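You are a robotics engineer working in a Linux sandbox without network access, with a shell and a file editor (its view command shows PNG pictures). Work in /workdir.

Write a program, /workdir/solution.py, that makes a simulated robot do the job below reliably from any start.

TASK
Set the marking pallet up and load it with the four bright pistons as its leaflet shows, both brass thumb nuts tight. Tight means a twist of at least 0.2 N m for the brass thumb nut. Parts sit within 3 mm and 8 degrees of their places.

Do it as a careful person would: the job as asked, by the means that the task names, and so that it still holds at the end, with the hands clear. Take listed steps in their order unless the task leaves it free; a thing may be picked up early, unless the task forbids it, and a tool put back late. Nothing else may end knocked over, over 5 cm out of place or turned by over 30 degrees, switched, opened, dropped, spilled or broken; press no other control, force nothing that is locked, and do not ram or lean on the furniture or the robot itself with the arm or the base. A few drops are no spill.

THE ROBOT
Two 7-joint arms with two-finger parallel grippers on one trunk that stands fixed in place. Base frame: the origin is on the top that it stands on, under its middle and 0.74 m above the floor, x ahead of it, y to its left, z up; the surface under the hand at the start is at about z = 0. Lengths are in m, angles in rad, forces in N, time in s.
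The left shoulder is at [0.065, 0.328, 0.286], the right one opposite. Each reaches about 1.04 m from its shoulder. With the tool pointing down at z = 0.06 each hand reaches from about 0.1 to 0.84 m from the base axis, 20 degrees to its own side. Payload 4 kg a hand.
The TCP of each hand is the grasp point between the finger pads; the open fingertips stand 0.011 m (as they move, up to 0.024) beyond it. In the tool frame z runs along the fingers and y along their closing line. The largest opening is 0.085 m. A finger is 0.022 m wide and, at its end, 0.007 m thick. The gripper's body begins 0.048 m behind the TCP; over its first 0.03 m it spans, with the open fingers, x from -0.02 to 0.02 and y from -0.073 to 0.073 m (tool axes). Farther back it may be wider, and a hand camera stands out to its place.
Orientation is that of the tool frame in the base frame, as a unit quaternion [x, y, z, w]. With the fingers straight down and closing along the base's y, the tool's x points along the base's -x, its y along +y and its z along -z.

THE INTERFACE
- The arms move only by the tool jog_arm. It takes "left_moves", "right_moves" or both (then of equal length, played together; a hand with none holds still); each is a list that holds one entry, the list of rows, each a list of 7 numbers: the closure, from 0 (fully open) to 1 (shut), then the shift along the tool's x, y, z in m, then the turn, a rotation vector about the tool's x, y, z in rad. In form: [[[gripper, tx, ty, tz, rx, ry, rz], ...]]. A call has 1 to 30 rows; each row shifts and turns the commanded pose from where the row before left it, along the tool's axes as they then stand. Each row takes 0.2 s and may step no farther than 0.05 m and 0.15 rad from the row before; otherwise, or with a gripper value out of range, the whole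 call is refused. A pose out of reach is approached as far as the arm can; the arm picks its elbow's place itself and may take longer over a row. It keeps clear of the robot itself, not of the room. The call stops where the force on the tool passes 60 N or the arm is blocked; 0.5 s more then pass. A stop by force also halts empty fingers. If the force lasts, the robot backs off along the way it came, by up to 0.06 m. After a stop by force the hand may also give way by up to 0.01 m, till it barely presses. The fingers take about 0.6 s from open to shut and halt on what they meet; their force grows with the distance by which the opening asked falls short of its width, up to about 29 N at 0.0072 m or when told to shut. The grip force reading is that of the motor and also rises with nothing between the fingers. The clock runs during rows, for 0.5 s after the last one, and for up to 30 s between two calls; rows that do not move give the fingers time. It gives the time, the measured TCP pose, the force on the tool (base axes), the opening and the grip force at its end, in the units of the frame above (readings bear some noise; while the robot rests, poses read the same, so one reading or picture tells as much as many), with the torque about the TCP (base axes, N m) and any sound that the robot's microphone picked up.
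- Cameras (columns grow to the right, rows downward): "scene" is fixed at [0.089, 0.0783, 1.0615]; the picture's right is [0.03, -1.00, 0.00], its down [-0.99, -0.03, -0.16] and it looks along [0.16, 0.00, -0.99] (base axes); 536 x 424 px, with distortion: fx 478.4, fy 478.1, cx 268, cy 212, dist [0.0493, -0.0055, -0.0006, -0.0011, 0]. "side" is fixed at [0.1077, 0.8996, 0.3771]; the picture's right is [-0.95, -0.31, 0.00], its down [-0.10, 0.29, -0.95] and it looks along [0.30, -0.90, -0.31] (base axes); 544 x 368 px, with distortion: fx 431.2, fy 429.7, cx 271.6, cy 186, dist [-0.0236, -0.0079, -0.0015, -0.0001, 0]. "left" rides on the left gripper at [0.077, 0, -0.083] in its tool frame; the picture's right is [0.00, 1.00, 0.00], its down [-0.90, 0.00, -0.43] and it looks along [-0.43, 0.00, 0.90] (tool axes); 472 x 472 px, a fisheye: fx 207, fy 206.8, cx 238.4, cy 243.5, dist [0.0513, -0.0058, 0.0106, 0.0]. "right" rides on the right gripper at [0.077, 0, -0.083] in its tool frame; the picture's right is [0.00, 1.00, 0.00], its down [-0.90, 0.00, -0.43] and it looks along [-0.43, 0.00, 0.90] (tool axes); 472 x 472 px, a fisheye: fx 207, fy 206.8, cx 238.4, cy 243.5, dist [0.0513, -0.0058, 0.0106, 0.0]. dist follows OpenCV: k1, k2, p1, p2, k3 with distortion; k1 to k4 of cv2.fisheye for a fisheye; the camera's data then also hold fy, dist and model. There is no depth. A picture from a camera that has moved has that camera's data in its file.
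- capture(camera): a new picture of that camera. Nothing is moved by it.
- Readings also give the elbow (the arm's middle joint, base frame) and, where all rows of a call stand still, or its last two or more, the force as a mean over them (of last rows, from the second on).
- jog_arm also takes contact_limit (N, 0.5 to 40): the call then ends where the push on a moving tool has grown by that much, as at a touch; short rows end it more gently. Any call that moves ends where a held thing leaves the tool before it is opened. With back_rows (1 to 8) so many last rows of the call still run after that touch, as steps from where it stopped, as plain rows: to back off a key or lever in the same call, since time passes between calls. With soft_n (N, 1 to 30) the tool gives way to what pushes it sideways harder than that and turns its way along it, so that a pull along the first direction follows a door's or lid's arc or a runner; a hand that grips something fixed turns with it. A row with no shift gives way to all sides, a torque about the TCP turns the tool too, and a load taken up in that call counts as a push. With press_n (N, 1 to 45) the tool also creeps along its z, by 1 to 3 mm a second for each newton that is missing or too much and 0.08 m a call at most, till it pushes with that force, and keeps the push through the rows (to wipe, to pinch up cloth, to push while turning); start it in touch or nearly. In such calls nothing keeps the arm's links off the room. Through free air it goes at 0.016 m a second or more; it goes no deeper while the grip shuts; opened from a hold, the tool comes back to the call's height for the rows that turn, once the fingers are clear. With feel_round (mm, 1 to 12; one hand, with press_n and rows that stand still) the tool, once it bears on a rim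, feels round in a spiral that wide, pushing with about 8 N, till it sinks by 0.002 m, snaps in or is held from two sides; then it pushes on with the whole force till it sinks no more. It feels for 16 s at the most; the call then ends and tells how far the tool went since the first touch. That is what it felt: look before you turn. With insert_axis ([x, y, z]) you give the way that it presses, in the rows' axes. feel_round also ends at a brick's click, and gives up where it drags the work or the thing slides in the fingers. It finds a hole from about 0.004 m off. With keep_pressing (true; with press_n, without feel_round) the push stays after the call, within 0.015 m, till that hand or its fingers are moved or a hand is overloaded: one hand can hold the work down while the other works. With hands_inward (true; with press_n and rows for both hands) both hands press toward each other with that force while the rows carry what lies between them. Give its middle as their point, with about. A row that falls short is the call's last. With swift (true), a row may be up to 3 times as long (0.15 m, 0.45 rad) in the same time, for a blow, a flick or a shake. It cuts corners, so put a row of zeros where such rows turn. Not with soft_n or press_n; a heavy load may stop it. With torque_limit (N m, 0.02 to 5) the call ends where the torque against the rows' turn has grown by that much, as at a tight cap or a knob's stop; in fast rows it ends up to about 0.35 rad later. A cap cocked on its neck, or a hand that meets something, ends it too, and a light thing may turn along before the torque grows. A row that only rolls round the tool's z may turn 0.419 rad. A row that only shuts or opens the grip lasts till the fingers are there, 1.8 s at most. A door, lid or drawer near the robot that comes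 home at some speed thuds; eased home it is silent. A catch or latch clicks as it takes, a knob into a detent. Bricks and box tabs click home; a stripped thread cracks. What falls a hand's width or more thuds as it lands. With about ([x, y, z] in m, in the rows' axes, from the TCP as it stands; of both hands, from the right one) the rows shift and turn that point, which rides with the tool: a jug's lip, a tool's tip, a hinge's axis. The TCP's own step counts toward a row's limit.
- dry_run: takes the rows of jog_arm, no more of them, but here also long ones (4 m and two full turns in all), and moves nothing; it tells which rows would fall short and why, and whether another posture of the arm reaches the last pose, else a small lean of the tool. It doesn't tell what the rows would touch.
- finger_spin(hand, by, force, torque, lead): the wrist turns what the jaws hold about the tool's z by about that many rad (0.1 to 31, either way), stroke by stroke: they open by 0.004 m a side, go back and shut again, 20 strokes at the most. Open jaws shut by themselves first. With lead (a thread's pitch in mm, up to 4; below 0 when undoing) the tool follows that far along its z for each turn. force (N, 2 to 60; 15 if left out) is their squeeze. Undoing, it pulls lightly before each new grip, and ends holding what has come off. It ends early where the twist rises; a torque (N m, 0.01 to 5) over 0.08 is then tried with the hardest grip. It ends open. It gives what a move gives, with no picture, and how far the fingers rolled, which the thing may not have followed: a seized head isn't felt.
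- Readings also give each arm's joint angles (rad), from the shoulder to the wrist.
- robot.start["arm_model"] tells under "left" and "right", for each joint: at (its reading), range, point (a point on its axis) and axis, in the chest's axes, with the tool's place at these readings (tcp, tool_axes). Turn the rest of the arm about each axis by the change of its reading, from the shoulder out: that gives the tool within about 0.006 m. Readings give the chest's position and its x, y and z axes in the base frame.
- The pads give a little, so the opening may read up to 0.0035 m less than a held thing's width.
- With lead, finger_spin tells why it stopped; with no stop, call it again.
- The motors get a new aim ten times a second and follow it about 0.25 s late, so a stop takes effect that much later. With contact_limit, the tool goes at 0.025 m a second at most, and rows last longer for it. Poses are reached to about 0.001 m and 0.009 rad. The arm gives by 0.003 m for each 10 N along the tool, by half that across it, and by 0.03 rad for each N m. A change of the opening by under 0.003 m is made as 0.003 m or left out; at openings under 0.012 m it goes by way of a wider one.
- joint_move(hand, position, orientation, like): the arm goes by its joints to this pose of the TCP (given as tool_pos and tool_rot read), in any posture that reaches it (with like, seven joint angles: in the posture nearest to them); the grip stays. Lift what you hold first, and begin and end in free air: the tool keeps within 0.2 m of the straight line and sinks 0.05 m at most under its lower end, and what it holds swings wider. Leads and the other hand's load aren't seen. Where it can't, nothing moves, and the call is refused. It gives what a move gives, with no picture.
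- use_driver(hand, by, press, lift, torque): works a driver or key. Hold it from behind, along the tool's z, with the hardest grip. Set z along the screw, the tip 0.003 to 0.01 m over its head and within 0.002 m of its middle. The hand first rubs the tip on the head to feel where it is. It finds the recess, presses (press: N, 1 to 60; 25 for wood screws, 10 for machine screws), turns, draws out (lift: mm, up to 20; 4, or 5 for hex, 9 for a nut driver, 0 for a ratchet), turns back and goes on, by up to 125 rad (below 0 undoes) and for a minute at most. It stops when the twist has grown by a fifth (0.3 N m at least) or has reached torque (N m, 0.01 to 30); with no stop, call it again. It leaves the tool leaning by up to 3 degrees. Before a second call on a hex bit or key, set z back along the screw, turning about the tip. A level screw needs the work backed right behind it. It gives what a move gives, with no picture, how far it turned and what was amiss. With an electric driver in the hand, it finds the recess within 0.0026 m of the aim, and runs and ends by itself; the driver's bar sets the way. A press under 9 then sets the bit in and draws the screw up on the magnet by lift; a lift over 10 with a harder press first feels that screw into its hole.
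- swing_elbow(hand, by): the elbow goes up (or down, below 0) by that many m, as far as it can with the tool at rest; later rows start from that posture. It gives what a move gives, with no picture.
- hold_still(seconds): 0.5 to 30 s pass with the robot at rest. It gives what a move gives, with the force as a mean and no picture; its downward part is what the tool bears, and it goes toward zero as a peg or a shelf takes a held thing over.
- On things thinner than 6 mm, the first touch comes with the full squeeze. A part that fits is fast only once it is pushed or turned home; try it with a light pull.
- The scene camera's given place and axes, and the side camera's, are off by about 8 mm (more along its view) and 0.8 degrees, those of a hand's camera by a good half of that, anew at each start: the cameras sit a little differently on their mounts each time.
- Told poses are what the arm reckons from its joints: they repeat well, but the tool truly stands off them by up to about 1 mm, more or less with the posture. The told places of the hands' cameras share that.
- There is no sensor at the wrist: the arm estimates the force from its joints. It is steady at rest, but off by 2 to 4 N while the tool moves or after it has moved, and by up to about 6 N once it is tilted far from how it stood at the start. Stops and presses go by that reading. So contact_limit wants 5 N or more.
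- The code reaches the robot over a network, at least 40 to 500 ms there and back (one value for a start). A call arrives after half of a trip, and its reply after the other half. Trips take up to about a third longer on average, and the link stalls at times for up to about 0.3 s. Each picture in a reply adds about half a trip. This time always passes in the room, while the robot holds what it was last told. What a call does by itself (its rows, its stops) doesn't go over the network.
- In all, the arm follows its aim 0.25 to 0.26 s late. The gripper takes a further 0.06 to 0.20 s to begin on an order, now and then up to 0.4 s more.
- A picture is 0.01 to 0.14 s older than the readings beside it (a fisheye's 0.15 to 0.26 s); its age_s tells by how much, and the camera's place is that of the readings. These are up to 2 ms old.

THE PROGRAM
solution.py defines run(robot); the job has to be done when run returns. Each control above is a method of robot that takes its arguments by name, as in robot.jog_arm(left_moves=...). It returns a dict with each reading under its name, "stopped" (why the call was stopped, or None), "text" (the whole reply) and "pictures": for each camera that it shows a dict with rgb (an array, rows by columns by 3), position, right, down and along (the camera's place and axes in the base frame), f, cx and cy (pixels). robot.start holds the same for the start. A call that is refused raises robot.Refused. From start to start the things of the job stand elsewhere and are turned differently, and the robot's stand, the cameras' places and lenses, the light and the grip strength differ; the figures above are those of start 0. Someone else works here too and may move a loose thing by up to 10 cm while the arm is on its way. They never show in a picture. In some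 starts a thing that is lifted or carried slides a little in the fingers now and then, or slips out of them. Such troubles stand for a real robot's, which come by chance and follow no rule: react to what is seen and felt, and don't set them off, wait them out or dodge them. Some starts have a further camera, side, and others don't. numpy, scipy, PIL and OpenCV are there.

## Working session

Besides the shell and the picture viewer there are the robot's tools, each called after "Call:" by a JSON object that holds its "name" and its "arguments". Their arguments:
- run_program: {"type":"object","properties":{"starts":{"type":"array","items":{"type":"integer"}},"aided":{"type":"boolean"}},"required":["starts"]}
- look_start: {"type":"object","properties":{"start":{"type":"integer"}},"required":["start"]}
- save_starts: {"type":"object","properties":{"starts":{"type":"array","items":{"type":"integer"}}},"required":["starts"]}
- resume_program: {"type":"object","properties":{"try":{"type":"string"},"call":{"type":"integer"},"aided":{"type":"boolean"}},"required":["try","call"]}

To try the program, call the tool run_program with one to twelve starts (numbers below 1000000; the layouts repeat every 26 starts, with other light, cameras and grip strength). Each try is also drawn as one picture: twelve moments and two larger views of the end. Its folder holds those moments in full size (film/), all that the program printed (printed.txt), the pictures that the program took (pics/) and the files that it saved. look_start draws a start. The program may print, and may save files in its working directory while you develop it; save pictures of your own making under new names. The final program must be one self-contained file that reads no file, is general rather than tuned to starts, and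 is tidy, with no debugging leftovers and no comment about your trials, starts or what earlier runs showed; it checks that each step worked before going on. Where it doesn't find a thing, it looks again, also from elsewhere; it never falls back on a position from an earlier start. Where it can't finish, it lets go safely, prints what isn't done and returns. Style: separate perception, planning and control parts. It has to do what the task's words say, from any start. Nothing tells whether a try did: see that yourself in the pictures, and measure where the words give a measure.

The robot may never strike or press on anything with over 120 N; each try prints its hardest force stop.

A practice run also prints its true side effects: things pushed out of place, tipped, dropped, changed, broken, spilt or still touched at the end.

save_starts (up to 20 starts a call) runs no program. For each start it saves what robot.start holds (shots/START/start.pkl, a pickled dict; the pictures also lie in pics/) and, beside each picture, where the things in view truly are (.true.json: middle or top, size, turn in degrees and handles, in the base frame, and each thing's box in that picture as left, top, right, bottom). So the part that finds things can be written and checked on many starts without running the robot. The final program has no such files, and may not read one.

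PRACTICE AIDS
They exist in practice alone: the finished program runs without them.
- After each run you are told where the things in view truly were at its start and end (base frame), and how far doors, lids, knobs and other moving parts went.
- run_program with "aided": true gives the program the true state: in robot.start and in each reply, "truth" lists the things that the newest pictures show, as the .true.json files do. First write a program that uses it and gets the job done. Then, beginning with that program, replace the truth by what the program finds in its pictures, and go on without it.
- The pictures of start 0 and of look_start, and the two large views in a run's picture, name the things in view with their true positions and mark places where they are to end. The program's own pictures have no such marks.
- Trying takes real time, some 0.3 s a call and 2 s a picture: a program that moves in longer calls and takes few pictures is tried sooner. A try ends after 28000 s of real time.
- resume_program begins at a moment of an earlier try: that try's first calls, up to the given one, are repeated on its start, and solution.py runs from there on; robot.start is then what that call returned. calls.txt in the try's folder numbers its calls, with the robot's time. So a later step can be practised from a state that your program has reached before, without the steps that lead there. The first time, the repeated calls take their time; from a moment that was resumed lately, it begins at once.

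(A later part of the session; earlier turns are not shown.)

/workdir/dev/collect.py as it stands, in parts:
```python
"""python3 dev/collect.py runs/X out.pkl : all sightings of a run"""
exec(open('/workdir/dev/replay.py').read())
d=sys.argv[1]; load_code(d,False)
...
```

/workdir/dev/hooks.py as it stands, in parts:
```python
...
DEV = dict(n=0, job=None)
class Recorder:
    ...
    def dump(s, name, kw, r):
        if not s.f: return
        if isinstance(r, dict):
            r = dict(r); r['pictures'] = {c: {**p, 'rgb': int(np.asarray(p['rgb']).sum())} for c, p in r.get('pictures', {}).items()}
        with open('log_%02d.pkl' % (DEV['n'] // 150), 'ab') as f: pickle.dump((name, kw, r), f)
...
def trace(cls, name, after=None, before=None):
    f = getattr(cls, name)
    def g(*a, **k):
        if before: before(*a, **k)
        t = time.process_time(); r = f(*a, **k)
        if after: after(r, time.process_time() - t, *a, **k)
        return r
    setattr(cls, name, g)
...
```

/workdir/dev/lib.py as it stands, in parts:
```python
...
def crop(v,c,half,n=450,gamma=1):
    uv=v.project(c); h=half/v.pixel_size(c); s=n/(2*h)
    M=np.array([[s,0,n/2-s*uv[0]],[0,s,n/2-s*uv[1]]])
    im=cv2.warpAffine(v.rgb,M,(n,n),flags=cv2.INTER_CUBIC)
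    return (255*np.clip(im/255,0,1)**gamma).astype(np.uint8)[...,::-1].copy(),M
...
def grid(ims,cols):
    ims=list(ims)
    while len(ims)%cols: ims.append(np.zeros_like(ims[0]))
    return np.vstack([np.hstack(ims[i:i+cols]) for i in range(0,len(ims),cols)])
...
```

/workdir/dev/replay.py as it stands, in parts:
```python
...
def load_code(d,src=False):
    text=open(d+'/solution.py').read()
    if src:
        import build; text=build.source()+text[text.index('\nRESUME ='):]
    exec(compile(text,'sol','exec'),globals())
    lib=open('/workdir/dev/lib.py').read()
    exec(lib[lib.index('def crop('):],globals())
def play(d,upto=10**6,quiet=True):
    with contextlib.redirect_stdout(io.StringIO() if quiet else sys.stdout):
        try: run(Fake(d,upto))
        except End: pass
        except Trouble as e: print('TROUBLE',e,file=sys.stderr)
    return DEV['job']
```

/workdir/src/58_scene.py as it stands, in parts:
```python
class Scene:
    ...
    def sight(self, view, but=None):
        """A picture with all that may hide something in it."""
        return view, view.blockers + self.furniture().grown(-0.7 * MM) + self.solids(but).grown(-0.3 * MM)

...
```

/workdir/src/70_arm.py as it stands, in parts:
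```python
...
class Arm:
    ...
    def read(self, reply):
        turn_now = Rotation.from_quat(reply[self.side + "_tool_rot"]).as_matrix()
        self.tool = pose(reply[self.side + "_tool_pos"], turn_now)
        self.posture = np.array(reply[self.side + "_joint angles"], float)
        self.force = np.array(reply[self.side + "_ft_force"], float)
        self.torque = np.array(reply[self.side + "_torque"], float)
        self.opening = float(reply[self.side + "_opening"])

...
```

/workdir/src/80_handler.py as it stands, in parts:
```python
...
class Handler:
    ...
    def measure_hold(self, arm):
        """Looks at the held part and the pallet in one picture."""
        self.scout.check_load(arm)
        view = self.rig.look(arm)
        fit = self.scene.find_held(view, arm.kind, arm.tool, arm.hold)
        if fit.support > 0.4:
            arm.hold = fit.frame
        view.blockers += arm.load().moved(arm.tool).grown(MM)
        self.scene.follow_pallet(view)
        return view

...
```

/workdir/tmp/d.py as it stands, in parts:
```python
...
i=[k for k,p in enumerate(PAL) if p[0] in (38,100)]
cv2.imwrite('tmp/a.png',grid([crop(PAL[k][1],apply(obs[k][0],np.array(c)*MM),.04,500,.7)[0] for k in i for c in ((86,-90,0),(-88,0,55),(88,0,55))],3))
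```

```bash
cd /workdir && cat > tmp/t.py <<'EOF'
exec(open('/workdir/dev/replay.py').read())
d='runs/020_start4'; load_code(d,False)
V={}
trace(Scene,'update',lambda r,t,sc,v,focus=None: V.__setitem__(DEV['n'],(v,focus and focus.frame,sc.sight(v,focus)[1])))
j=play(d,upto=287)
def pk(v): return ('V',{k:(x.astype(np.uint8) if k=='rgb' else None if k=='valid' else x) for k,x in vars(v).items() if k not in('layers','open','blockers')})
pickle.dump([[[('D',(n,F)),pk(v),('S',vars(v.blockers))] for n,(v,F,b) in V.items()]],open('tmp/pin4.pkl','wb'))
ims=[]
for n in (201,204,207,222,244,248,251,254,267,271,274,286):
    v,F,b=V[n]; c=np.array([.526,.468,.007]) if n<260 else np.array([.295,.023,.007])
    im=crop(v,c,.03,300,.8)[0]; cv2.putText(im,str(n),(5,20),0,.6,(0,0,255),2); ims.append(im)
cv2.imwrite('tmp/a.png',grid(ims,6))
EOF
time python3 tmp/t.py; ls runs/020_start4/film
```

```text
00_0s.png
01_27s.png
02_83s.png
03_123s.png
04_153s.png
05_196s.png
06_253s.png
07_316s.png
08_395s.png
09_551s.png
10_712s.png
11_839s.png
real	2m10.334s
user	2m20.259s
sys	0m4.259s
```

View /workdir/tmp/a.png

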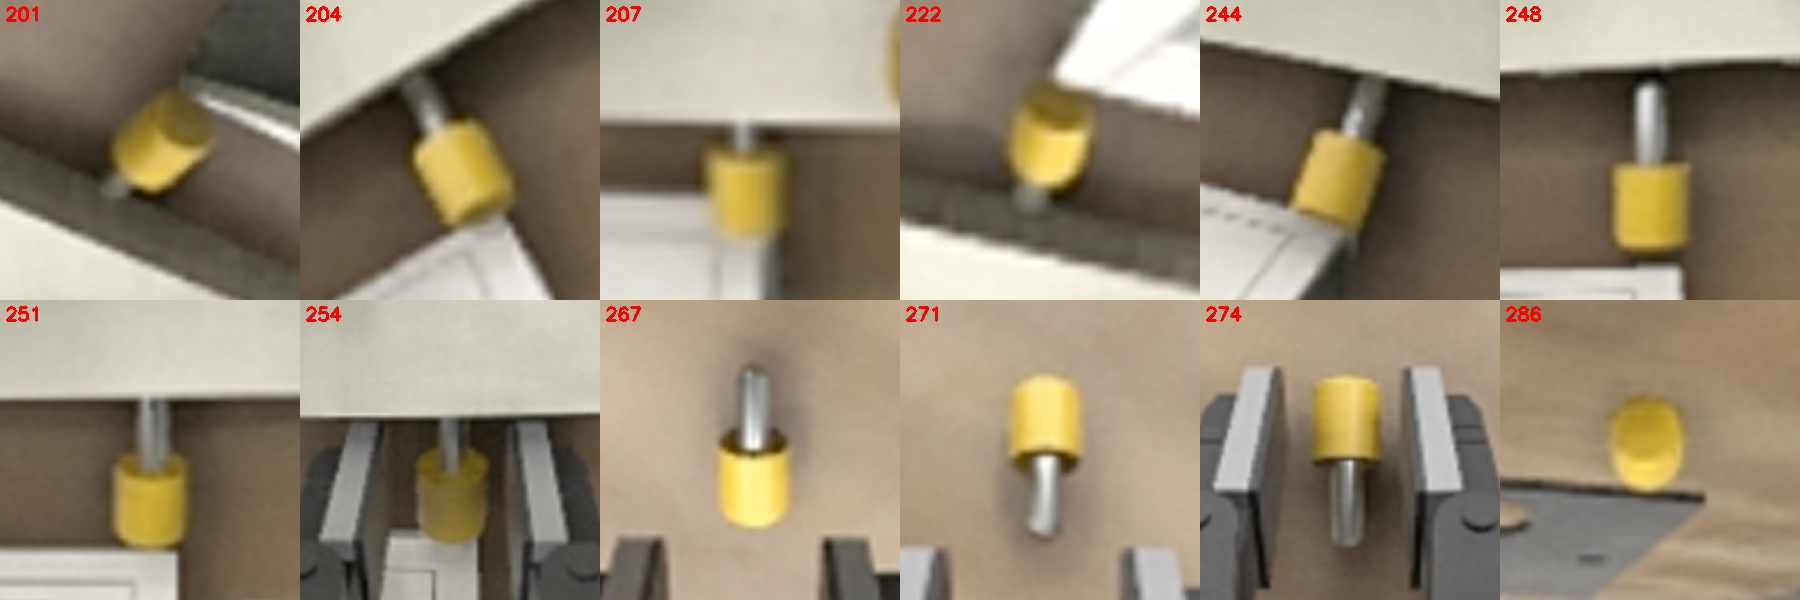

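View /workdir/runs/020_start4/film.png

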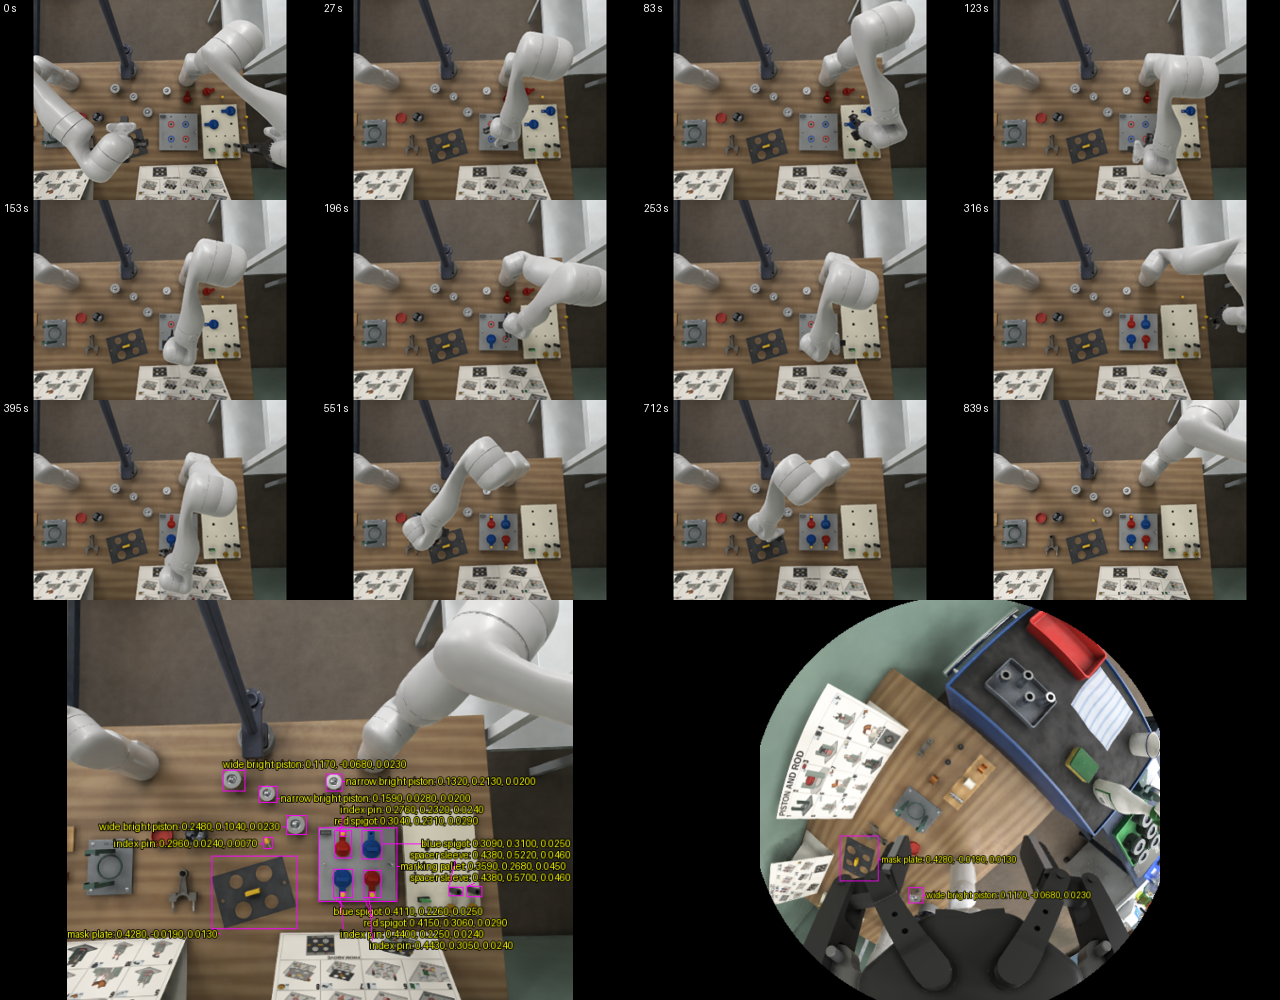

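```bash
cd /workdir && wc -l src/*
```

```text
    18 src/00_head.py
   101 src/10_geometry.py
   149 src/15_solid.py
    95 src/20_chain.py
    47 src/25_hand.py
   144 src/30_parts.py
   131 src/40_camera.py
   135 src/45_fit.py
    14 src/47_calibrate.py
   122 src/50_layout.py
   132 src/55_detect.py
    54 src/56_ground.py
   301 src/58_scene.py
   127 src/60_space.py
   223 src/65_planner.py
   144 src/70_arm.py
   147 src/75_scout.py
   246 src/80_handler.py
    73 src/90_job.py
  2403 total
```

```bash
cd /workdir && cat src/00_head.py src/10_geometry.py src/15_solid.py src/20_chain.py src/25_hand.py src/30_parts.py
```

```text
"""Sets the marking pallet up and loads it as its leaflet shows.

The leaflet's order: spigots, index pins, pistons, key, spacer sleeves, mask plate, thumb nuts.
The file has four layers: models of the robot and the parts, perception, planning and control.
"""

import contextlib
import copy
import functools
import itertools
import math
from dataclasses import dataclass, field

import cv2
import numpy as np
from scipy import ndimage
from scipy.sparse.csgraph import dijkstra
from scipy.spatial.transform import Rotation
# ======================================================================================
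# Geometry
# ======================================================================================

MM = 0.001
X, Y, Z = np.eye(3)
TOOL_DOWN = np.diag([-1.0, 1.0, -1.0])


def unit(v):
    v = np.asarray(v, float)
    return v / np.maximum(np.linalg.norm(v, axis=-1, keepdims=True), 1e-12)


def norm(v):
    return np.linalg.norm(v, axis=-1)


def wrap(angle, period=2 * np.pi):
    return (angle + period / 2) % period - period / 2


def turn(axis, angle):
    """Rotation matrices about one unit axis by any array of angles."""
    k = np.array([[0, -axis[2], axis[1]], [axis[2], 0, -axis[0]], [-axis[1], axis[0], 0.0]])
    angle = np.asarray(angle, float)[..., None, None]
    return np.eye(3) + np.sin(angle) * k + (1 - np.cos(angle)) * (k @ k)


def rotation(rotvec):
    return Rotation.from_rotvec(rotvec).as_matrix()


def rotvec(matrix):
    return Rotation.from_matrix(matrix).as_rotvec()


def pose(position=(0, 0, 0), matrix=None):
    """Homogeneous transforms; arrays of positions or matrices give arrays of them."""
    position = np.asarray(position, float)
    matrix = np.eye(3) if matrix is None else np.asarray(matrix, float)
    out = np.zeros(np.broadcast_shapes(position.shape[:-1], matrix.shape[:-2]) + (4, 4))
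    out[..., :3, :3], out[..., :3, 3], out[..., 3, 3] = matrix, position, 1
    return out


def flat_pose(x, y, z, yaw=0.0):
    return pose((x, y, z), turn(Z, yaw))


def inverse(frame):
    back = np.swapaxes(frame[..., :3, :3], -1, -2)
    return pose(-np.einsum("...ij,...j->...i", back, frame[..., :3, 3]), back)


def apply(frame, points):
    """Points (n, 3) carried by one transform or by each of an array of them."""
    points = np.asarray(points, float)
    if frame.ndim == 2:
        return points @ frame[:3, :3].T + frame[:3, 3]
    return points @ np.swapaxes(frame[..., :3, :3], -1, -2) + frame[..., None, :3, 3]


def shifted(frame, offset):
    out = frame.copy()
    out[..., :3, 3] += offset
    return out


def turned(frame, matrix, about):
    """A pose after a rotation, given in base axes, about a point."""
    about = np.asarray(about, float)
    return pose(about - matrix @ about, matrix) @ frame


def between(a, b, share):
    """Poses on the straight way from a to b."""
    share = np.asarray(share, float)[..., None]
    spin = rotation(share * rotvec(a[:3, :3].T @ b[:3, :3]))
    return pose(a[:3, 3] + share * (b[:3, 3] - a[:3, 3]), a[:3, :3] @ spin)


def gap(a, b):
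    """Distance and angle between two poses."""
    return norm(a[:3, 3] - b[:3, 3]), norm(rotvec(a[:3, :3].T @ b[:3, :3]))


def yaw_of(frame):
    return math.atan2(frame[1, 0] - frame[0, 1], frame[0, 0] + frame[1, 1])


def tilt_of(frame):
    return np.arccos(np.clip(frame[..., 2, 2], -1, 1))


def swing(a, b):
    """The shortest rotation that takes direction a to direction b."""
    axis = np.cross(a, b)
    if norm(axis) < 1e-9:
        axis = np.cross(a, X if abs(a[0]) < 0.9 else Y) * 1e-9
    return turn(unit(axis), math.atan2(norm(axis), float(np.dot(a, b))))
@dataclass
class Solid:
    """A body made of blocks and rods, each with its own axes; a rod lies along its own z."""

    centre: np.ndarray = field(default_factory=lambda: np.zeros((0, 3)))
    axes: np.ndarray = field(default_factory=lambda: np.zeros((0, 3, 3)))
    half: np.ndarray = field(default_factory=lambda: np.zeros((0, 3)))
    round: np.ndarray = field(default_factory=lambda: np.zeros(0, bool))

    def __len__(self):
        return len(self.half)

    def __add__(self, other):
        return Solid(*(np.concatenate(p) for p in zip(vars(self).values(), vars(other).values())))

    def __getitem__(self, which):
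        return Solid(*(values[which] for values in vars(self).values()))

    def moved(self, frame):
        return Solid(apply(frame, self.centre), frame[:3, :3] @ self.axes, self.half, self.round)

    def grown(self, margin):
        return Solid(self.centre, self.axes, self.half + margin, self.round)

    def around(self, points, margin):
        """The pieces that may come within a margin of any of the points."""
        points = points.reshape(-1, 3)
        extent = np.einsum("nij,nj->ni", np.abs(self.axes), self.half) + margin
        return self[((self.centre + extent > points.min(axis=0))
                     & (self.centre - extent < points.max(axis=0))).all(axis=1)]

    def _local(self, points):
        """The three coordinates of the points in each piece's own axes."""
        return [points @ self.axes[:, :, i].T - np.sum(self.centre * self.axes[:, :, i], axis=1)
                for i in range(3)]

    def distances(self, points):
        """Signed distance of each point from each piece."""
        x, y, z = (np.abs(c) for c in self._local(points))
        x = np.where(self.round, np.sqrt(x * x + y * y), x) - self.half[:, 0]
        y = np.where(self.round, -1.0, y - self.half[:, 1])
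        z = z - self.half[:, 2]
        outside = np.sqrt(np.maximum(x, 0) ** 2 + np.maximum(y, 0) ** 2 + np.maximum(z, 0) ** 2)
        return outside + np.minimum(np.maximum(np.maximum(x, y), z), 0)

    def distance(self, points):
        return self.distances(points).min(axis=-1, initial=1.0)

    def entry(self, eye, points):
        """Where the ray from the eye through each point first enters: 1 is at the point."""
        start = self._local(np.asarray(eye, float))
        way = [np.where(np.abs(c - s) < 1e-12, 1e-12, c - s)
               for c, s in zip(self._local(points), start)]
        first, last = 0.0, np.inf
        for s, w, half in zip(start, way, self.half.T):
            a, b = (-half - s) / w, (half - s) / w
            first, last = np.maximum(first, np.minimum(a, b)), np.minimum(last, np.maximum(a, b))
        square = way[0] ** 2 + way[1] ** 2
        middle = -(start[0] * way[0] + start[1] * way[1]) / square
        spread = middle ** 2 - (start[0] ** 2 + start[1] ** 2 - self.half[:, 0] ** 2) / square
        root = np.where(self.round, np.where(spread < 0, -1, np.sqrt(np.abs(spread))), np.inf)
        first, last = np.maximum(first, middle - root), np.minimum(last, middle + root)
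        return np.where(first < last, first, np.inf).min(axis=-1, initial=np.inf)

    def hull(self):
        """Points round both ends of each piece."""
        angle = np.arange(16) * np.pi / 8
        ring = np.stack([np.cos(angle), np.sin(angle)], axis=-1)
        ring = np.where(self.round[:, None, None], ring, ring / np.abs(ring).max(axis=1)[:, None])
        ends = [np.concatenate([ring, np.full((len(self), 16, 1), end)], axis=-1) for end in (-1, 1)]
        local = np.concatenate(ends, axis=1) * self.half[:, None]
        return local @ np.swapaxes(self.axes, 1, 2) + self.centre[:, None]

    def balls(self, grain):
        """Balls (x, y, z, radius) that fill the pieces; none is smaller than the grain."""
        out = [np.zeros((0, 4))]
        for centre, axes, half, is_round in zip(*vars(self).values()):
            radius = max(half.min(), grain)
            reach = np.maximum(half - np.minimum(radius, np.maximum(half.min(), 0.6 * grain)), 0)
            steps = [np.linspace(-r, r, 1 + math.ceil(1.4 * r / radius)) for r in reach]
            points = np.stack(np.meshgrid(*steps), axis=-1).reshape(-1, 3)
            if is_round:
                points[:, :2] *= np.minimum(1, reach[0] / (norm(points[:, :2]) + 1e-9))[:, None]
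            out.append(np.column_stack([points @ axes.T + centre, np.full(len(points), radius)]))
        return np.concatenate(out)

    def creases(self, spacing):
        """Points along all sharp edges, and the edges' directions there."""
        points, tangents = [np.zeros((0, 3))], [np.zeros((0, 3))]
        for centre, axes, half, is_round in zip(*vars(self).values()):
            if is_round:
                edges = [circle(half[0], end * half[2] * Z, Z, spacing) for end in (-1, 1)]
            else:
                edges = [line(np.roll([-1, a, b], i) * half, np.roll([1, a, b], i) * half, spacing)
                         for i in range(3) for a in (-1, 1) for b in (-1, 1)]
            points += [p @ axes.T + centre for p, _ in edges]
            tangents += [t @ axes.T for _, t in edges]
        return np.concatenate(points), np.concatenate(tangents)

    def flanks(self, eye, spacing):
        """Points and directions along the lines where the eye's rays graze the rods."""
        edges = [(np.zeros((0, 3)), np.zeros((0, 3)))]
        for centre, axes, half, _ in zip(*vars(self[self.round]).values()):
            x, y, _ = (eye - centre) @ axes
            if math.hypot(x, y) > 1.05 * half[0]:
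                for side in (-1, 1):
                    angle = math.atan2(y, x) + side * math.acos(half[0] / math.hypot(x, y))
                    foot = centre + half[0] * axes @ [math.cos(angle), math.sin(angle), 0]
                    edges.append(line(foot - half[2] * axes[:, 2], foot + half[2] * axes[:, 2], spacing))
        return tuple(np.concatenate(values) for values in zip(*edges))


def circle(radius, centre, normal, spacing):
    angle = np.linspace(0, 2 * np.pi, max(12, int(2 * np.pi * radius / spacing)), endpoint=False)
    outward = turn(Z, angle)[:, :, 0] @ swing(Z, normal).T
    return centre + radius * outward, np.cross(normal, outward)


def line(a, b, spacing):
    count = max(1, int(norm(b - a) / spacing))
    share = (np.arange(count)[:, None] + 0.5) / count
    return a + share * (b - a), np.tile(unit(b - a), (count, 1))


def piece(centre, half, is_round=False, axes=None):
    axes = np.eye(3) if axes is None else axes
    return Solid(np.array([centre], float), axes[None], np.array([half], float), np.array([is_round]))


def block(x, y, z):
    """A block from its extents along the three axes, in mm."""
    low, high = np.array([x, y, z], float).T * MM
    return piece((low + high) / 2, (high - low) / 2)


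def rod(diameter, z, x=0.0, y=0.0):
    """An upright rod from its diameter and its extent in height, in mm."""
    return piece(np.array([x, y, sum(z) / 2]) * MM,
                 np.array([diameter, diameter, z[1] - z[0]]) * MM / 2, True)


def bar(a, b, radius):
    """A rod from one point to another, in m."""
    a, b = np.asarray(a, float), np.asarray(b, float)
    return piece((a + b) / 2, (radius, radius, norm(b - a) / 2), True, swing(Z, unit(b - a)))


def joined(solids):
    return sum(solids, Solid())
# ======================================================================================
# Model of the robot
# ======================================================================================


class Chain:
    """Kinematics of one seven-joint arm, for whole arrays of postures at once."""

    def __init__(self, model, chest):
        points = np.array(model["point"] + [model["tcp"]], float)
        axes = unit(model["axis"])
        tool = np.array(model["tool_axes"], float).T
        for i in range(6, -1, -1):
            back = turn(axes[i], -model["at"][i])
            points[i + 1:] = (points[i + 1:] - points[i]) @ back.T + points[i]
            axes[i + 1:] = axes[i + 1:] @ back.T
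            tool = back @ tool
        points += chest
        self.points, self.axes = points[:7], np.round(axes)
        self.home = pose(points[7], np.round(tool))
        self.low, self.high = np.array(model["range"], float).T
        self.sense = self.axes.sum(axis=1)
        self.shoulder = np.array([*points[0, :2], points[1, 2]])
        self.upper, self.fore, self.hand = np.diff(points[[1, 3, 5, 7], 2])

    def links(self, q):
        frame, out = np.eye(4), []
        for i in range(7):
            spin = turn(self.axes[i], q[..., i])
            frame = frame @ pose(self.points[i] - spin @ self.points[i], spin)
            out.append(frame)
        return out

    def tool(self, q):
        return self.links(q)[-1] @ self.home

    def joints(self, q):
        """Shoulder, elbow and wrist centres and the tool's pose."""
        links = self.links(q)
        places = [apply(links[i], [[*self.shoulder[:2], self.points[i, 2]]])[..., 0, :]
                  for i in (1, 3, 5)]
        return (*places, links[-1] @ self.home)

    def refine(self, q, goal, rounds=5):
        """The least change of posture that brings the tool to its goal, and what is left over."""
        for i in range(rounds + 1):
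            links = self.links(q)
            tool = links[-1] @ self.home
            spin = 0.5 * np.cross(tool[..., :3, :3], goal[..., :3, :3], axis=-2).sum(axis=-1)
            miss = np.concatenate([goal[..., :3, 3] - tool[..., :3, 3], 0.3 * spin], axis=-1)
            if i == rounds:
                return q, norm(miss)
            columns = []
            for link, axis, point in zip(links, self.axes, self.points):
                axis = link[..., :3, :3] @ axis
                lever = tool[..., :3, 3] - link[..., :3, :3] @ point - link[..., :3, 3]
                columns.append(np.concatenate([np.cross(axis, lever), 0.3 * axis], axis=-1))
            jacobian = np.stack(columns, axis=-1)
            back = np.swapaxes(jacobian, -1, -2)
            step = back @ np.linalg.solve(jacobian @ back + 2e-5 * np.eye(6), miss[..., None])
            q = q + np.clip(step[..., 0], -0.3, 0.3)

    def solve(self, goal, swivel):
        """Postures with the elbow swivelled out of the upright plane, and whether they exist."""
        reach = goal[..., :3, 3] - self.hand * goal[..., :3, 2] - self.shoulder
        span, along = norm(reach), unit(reach)
        aside = unit(np.cross(Z, along))
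        up = np.cross(along, aside)
        cosine = (self.upper ** 2 + span ** 2 - self.fore ** 2) / (2 * self.upper * span)
        lift = np.arccos(np.clip(cosine, -1, 0.9999))[..., None]
        swivel = np.asarray(swivel, float)[..., None]
        upper = along * np.cos(lift) + np.sin(lift) * (up * np.cos(swivel) + aside * np.sin(swivel))
        fore = unit(reach - self.upper * upper)
        lean = np.where(np.sum(upper * along * [1, 1, 0], axis=-1) < 0, -1.0, 1.0)
        a1, a2 = self._polar(upper, lean)
        frame = turn(Z, a1) @ turn(Y, a2)
        a3, a4 = self._polar(np.einsum("...ji,...j->...i", frame, fore), 1.0)
        frame = frame @ turn(Z, a3) @ turn(Y, a4)
        rest = np.swapaxes(frame, -1, -2) @ goal[..., :3, :3] @ self.home[:3, :3].T
        a5, a6 = self._polar(rest[..., 2], np.where(rest[..., 0, 2] < 0, -1.0, 1.0))
        rest = np.swapaxes(turn(Z, a5) @ turn(Y, a6), -1, -2) @ rest
        a7 = np.arctan2(rest[..., 1, 0], rest[..., 0, 0])
        q = np.stack([a1, a2, a3, a4, a5, a6, a7], axis=-1) * self.sense
        q, miss = self.refine(q, goal, 2)
        q = wrap(q)
        return q, (miss < 1.5 * MM) & (cosine < 1)

    @staticmethod
    def _polar(direction, sign):
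        x, y, z = np.moveaxis(direction, -1, 0)
        return np.arctan2(sign * y, sign * x), sign * np.arccos(np.clip(z, -1, 1))

    def slack(self, q):
        """How far each joint is from its nearer limit."""
        return np.minimum(q - self.low, self.high - q)
FULL_OPENING = 0.0853
PAD_WIDTH, PAD_LENGTH = 0.022, 0.0375
HAND_CAMERA = np.array([0.077, 0.0, -0.083])


def fingertip(opening):
    """How far the fingertips stand beyond the TCP; they move on an arc as they shut."""
    return math.sqrt(0.0575 ** 2 - (0.037 - (FULL_OPENING - opening) / 2) ** 2) - 0.033


def hand_solid(opening):
    """The fingers, their links and the palm, in the tool's axes."""
    inner, tip = opening / 2 / MM, fingertip(opening) / MM
    shut = 0.8 * (1 - opening / FULL_OPENING)
    crank = (30.6 + 31.7 * math.cos(shut - 0.12), -83.5 + 31.7 * math.sin(shut - 0.12))
    heel, knuckle = (inner + 7.5, tip - 44.5), (inner + 25.5, tip - 51)
    links = [((13.2, -77.5), heel, 19.5), (heel, knuckle, 14), ((inner + 9, tip - 32), knuckle, 8),
             (knuckle, crank, 14), ((30.6, -83.5), crank, 14)]
    finger = (block((-11, 11), (inner, inner + 7), (tip - 37.5, tip))
              + block((-8.5, 8.5), (inner + 7, inner + 14), (tip - 45, tip - 5)))
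    for a, b, half_width in links:
        a, b = np.array([0, *a]) * MM, np.array([0, *b]) * MM
        finger += piece((a + b) / 2, (half_width * MM, 6 * MM, norm(b - a) / 2 + 5 * MM),
                        axes=turn(X, math.atan2(a[1] - b[1], b[2] - a[2])))
    palm = (block((-20, 20), (-24, 24), (-80, -53.5)) + block((-30, 30), (-40, 40), (-100, -72))
            + rod(78, (-150, -84)))
    return finger + finger.moved(flat_pose(0, 0, 0, np.pi)) + palm


def camera_mounts():
    """The hand's camera on its bracket and the wrist's own sensor head, in the tool's axes."""
    return (block((64, 96), (-15, 15), (-102, -72)) + block((30, 80), (-8, 8), (-125, -100))
            + block((30, 85), (-50, 50), (-175, -140)))


def stand_solid(chains):
    """What never moves of the robot: the camera boom and the columns of the arms."""
    boom = (rod(104, (0, 60)) + block((-140, 62), (-32, 32), (55, 115))
            + bar((-0.11, 0, 0.1), (-0.3, 0, 0.72), 0.035) + bar((-0.3, 0, 0.72), (0.0, 0, 0.92), 0.05))
    return boom + joined(bar(c.shoulder * [1, 1, 0], c.shoulder + 0.05 * Z, 0.049) for c in chains)


def arm_solid(chain, q):
    """The links of one arm, from the shoulder to the back of the hand."""
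    shoulder, elbow, wrist, tool = chain.joints(q)
    links = [(shoulder, elbow, 0.058), (elbow, wrist, 0.052), (wrist, apply(tool, -0.19 * Z), 0.046)]
    return joined(bar(a - unit(b - a) * r, b + unit(b - a) * r, r) for a, b, r in links)
# ======================================================================================
# Models of the parts (sizes in mm; a part's origin is the middle of the face it seats on)
# ======================================================================================


class Mark:
    """A circle on a face; the named colour layer is higher inside it (sign 1) or outside (-1)."""

    def __init__(self, diameter, centre, layer="shade", sign=1, normal=Z, spacing=2.0):
        self.layer, self.sign, self.normal = layer, sign, np.asarray(normal, float)
        self.points, self.tangents = circle(
            diameter * MM / 2, np.array(centre) * MM, self.normal, spacing * MM)


class Model:
    """A thing as the cameras see it: (colour, solid) pairs, the most striking first, and marks.

    It is spotted by its first colour, unless another is named. Its bulk takes up room but has
    edges too faint to be looked for.
    """

    def __init__(self, paints, marks=(), spacing=1.5, bulk=Solid(), colour=None):
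        self.paints, self.marks, self.spacing = paints, list(marks), spacing * MM
        self.colour, self.blob = colour or paints[0][0], paints[0][1]
        painted = joined(solid for _, solid in paints)
        self.solid, self.creases = bulk + painted, painted.creases(self.spacing)
        self.hull = self.solid.hull().reshape(-1, 3)
        self.middle = self.blob.centre[0]
        self.radius = norm(self.hull - self.middle).max()
        self.blob_radius = norm(self.blob.hull() - self.middle).max()


@dataclass(eq=False)
class Kind:
    """A kind of part: how it looks and lies, where it is gripped and where it belongs."""

    name: str
    model: Model
    symmetry: int    # how many turns about its z look alike; 0 for any
    width: float     # between the fingers, which close along its y unless it is round there
    face: tuple      # where the fingers hold it: half length (0 if round), lowest and highest z
    goals: list      # its places, in the pallet's axes
    entry: float     # how far above its place it meets what takes it
    leans: tuple = ()
    falls: tuple = (90, 180)
    push: float = 8.0

    @property
    def is_round(self):
        return self.face[0] == 0

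    def twin(self, frame, near, any_turn=False):
        """A pose turned about its own axis, as far as that makes no difference, to be near another."""
        yaw = yaw_of(inverse(frame) @ near)
        if self.symmetry and not any_turn:
            yaw -= wrap(yaw, 2 * np.pi / self.symmetry)
        return frame @ flat_pose(0, 0, 0, yaw)

    def mismatch(self, a, b, any_turn=False):
        """Distance and angle between two poses of this kind, but for its symmetry."""
        middle = pose(self.model.middle)
        return gap(self.twin(a, b, any_turn) @ middle, b @ middle)


PALLET_TOP, KIT_TOP = 0.018, 0.020
SEATS = {"blue": [(-40, -40), (40, 40)], "red": [(40, -40), (-40, 40)]}
PIN_HOLES = [(x, y) for y in (-82, 82) for x in (-40, 40)]
STUDS = [(-88, 0), (88, 0)]
SOCKET = (86, -84)
STUD_HEIGHT, TAB_HEIGHT, CROWN_HEIGHT, SLEEVE_HEIGHT, MASK_HEIGHT = 72, 6, 52, 52.5, 3
TAB_HOLE = (0, -42, TAB_HEIGHT - 0.2)
THREAD_PITCH, THREAD_DEPTH, TIGHT = 1.25, 0.007, 0.2


def places(points, height):
    """Upright poses on the pallet, each with its -y toward the pallet's nearer long side."""
    return [flat_pose(x * MM, y * MM, height * MM, np.pi if y > 0 else 0.0) for x, y in points]


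def pallet_model():
    marks = [Mark(6.4, (x, y, 0)) for x, y in PIN_HOLES]
    for colour, hole in (("blue", 14.4), ("red", 11.4)):
        for x, y in SEATS[colour]:
            marks += [Mark(37.6, (x, y, 0.4), colour, spacing=3), Mark(hole, (x, y, 0), spacing=3),
                      Mark(24.1, (x, y, 0.4), colour, -1, spacing=3)]
    x, y = SOCKET
    return Model([("grey", block((-106, 106), (-100.2, 100.2), (-0.1, 0))),
                  ("shade", block((x - 15.3, x + 15.3), (y - 6.35, y + 6.35), (0, 11.7))),
                  (None, joined(rod(7.8, (0, STUD_HEIGHT - 1.3), x, y) for x, y in STUDS))], marks, 4,
                 bulk=block((-106, 106), (-100.2, 100.2), (-18, -0.1)))


def spigot(colour, disc, height, step, blade, width, stub):
    body = (rod(disc, (0, height - 0.2)) + rod(step, (height - 0.2, height + 4.8))
            + block((-blade / 2, blade / 2), (-width / 2, width / 2), (height + 4.8, height + 17.9))
            + block((-8.75, 8.75), (-50.8, -15), (0, TAB_HEIGHT - 0.2)))
    model = Model([(colour, body), (None, rod(stub, (-10, 0)))], [Mark(6.4, TAB_HOLE, None)])
    return Kind(colour + " spigot", model, 1, (width + 0.3) * MM, (10, height + 6.8, height + 17),
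                places(SEATS[colour], 0), 0.010, leans=(13, 24, 35), falls=(60, 100, 160, 180))


def piston(name, colour, diameter, height):
    scale = diameter / 52
    marks = [Mark(27.5 * scale, (0, 0, height), None)]
    marks += [Mark(14 * scale, (0, side * 24 * scale, 19.5 * scale), normal=side * Y) for side in (-1, 1)]
    model = Model([("grey", rod(diameter - 0.55, (height - 0.1, height))),
                   (None, rod(diameter - 0.55, (0, height - 0.1)))], marks)
    return Kind(name + " piston", model, 2, diameter * MM, (0, height - 17, height - 1),
                places(SEATS[colour], CROWN_HEIGHT - height), 0.018)


def mask_plate():
    holes = [(44, SEATS["blue"]), (36, SEATS["red"]), (9, STUDS)]
    marks = [Mark(size, (x, y, MASK_HEIGHT), "slate", -1, spacing=3) for size, spots in holes for x, y in spots]
    model = Model([("yellow", block((-20, 20), (-5.8, 5.8), (MASK_HEIGHT, 25))),
                   ("slate", block((-102, 102), (-72, 72), (0, MASK_HEIGHT)))], marks, 3)
    return Kind("mask plate", model, 2, 0.012, (18, 7, 24), places([(0, 0)], SLEEVE_HEIGHT),
                (STUD_HEIGHT - SLEEVE_HEIGHT) * MM, leans=(8, 18), falls=())


PALLET = pallet_model()
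KIT = Model([("paper", block((-98, 98), (-145, 145), (-20, 0)))], spacing=8)
LEAFLET_SLOPE = pose(matrix=turn(Y, math.radians(32)))
LEAFLET = Model([("paper", block((0, 3), (-210, 210), (0, 312)).moved(LEAFLET_SLOPE))], spacing=10)
LEAFLET_STAND = block((0, 160), (-213, 213), (0, 312)).moved(LEAFLET_SLOPE)

BLUE_SPIGOT = spigot("blue", 52.9, 6, 44.3, 30, 14.5, 14)
RED_SPIGOT = spigot("red", 44.7, 13, 37.4, 24.7, 12.1, 11)
PIN = Kind("index pin", Model([("yellow", rod(13.7, (0.2, 15.8))),
                               (None, rod(5.6, (-15, 0.2)) + rod(3, (-16, -15)))], spacing=1.0),
           0, 0.014, (0, 4, 15.5), places(PIN_HOLES, TAB_HEIGHT), 0.016, falls=(70, 90, 180))
WIDE_PISTON = piston("wide", "blue", 52, 46)
NARROW_PISTON = piston("narrow", "red", 44, 39)
KEY = Kind("key", Model([("green", block((-11.7, 11.7), (-3, 3), (0, 39.5)))]),
           2, 0.006, (10, 22, 37), places([SOCKET], 0), 0.012)
SLEEVE = Kind("spacer sleeve",
              Model([("shade", rod(17.6, (0, SLEEVE_HEIGHT)))], [Mark(8.9, (0, 0, SLEEVE_HEIGHT))], colour="dark"),
              0, 0.0174, (0, 33, 52), places(STUDS, 0), STUD_HEIGHT * MM, falls=(90,))
MASK = mask_plate()
NUT = Kind("thumb nut", Model([("yellow", rod(26.4, (6.3, 17))), (None, rod(14, (0, 6.3)))], [Mark(8, (0, 0, 17))]),
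           0, 0.0264, (0, 7, 16.5), places(STUDS, SLEEVE_HEIGHT + MASK_HEIGHT),
           (STUD_HEIGHT - SLEEVE_HEIGHT - MASK_HEIGHT) * MM, falls=(45, 90, 180))
SPIGOTS, PISTONS = (BLUE_SPIGOT, RED_SPIGOT), (WIDE_PISTON, NARROW_PISTON)
STEPS = (BLUE_SPIGOT, RED_SPIGOT, PIN, WIDE_PISTON, NARROW_PISTON, KEY, SLEEVE, MASK, NUT)
```

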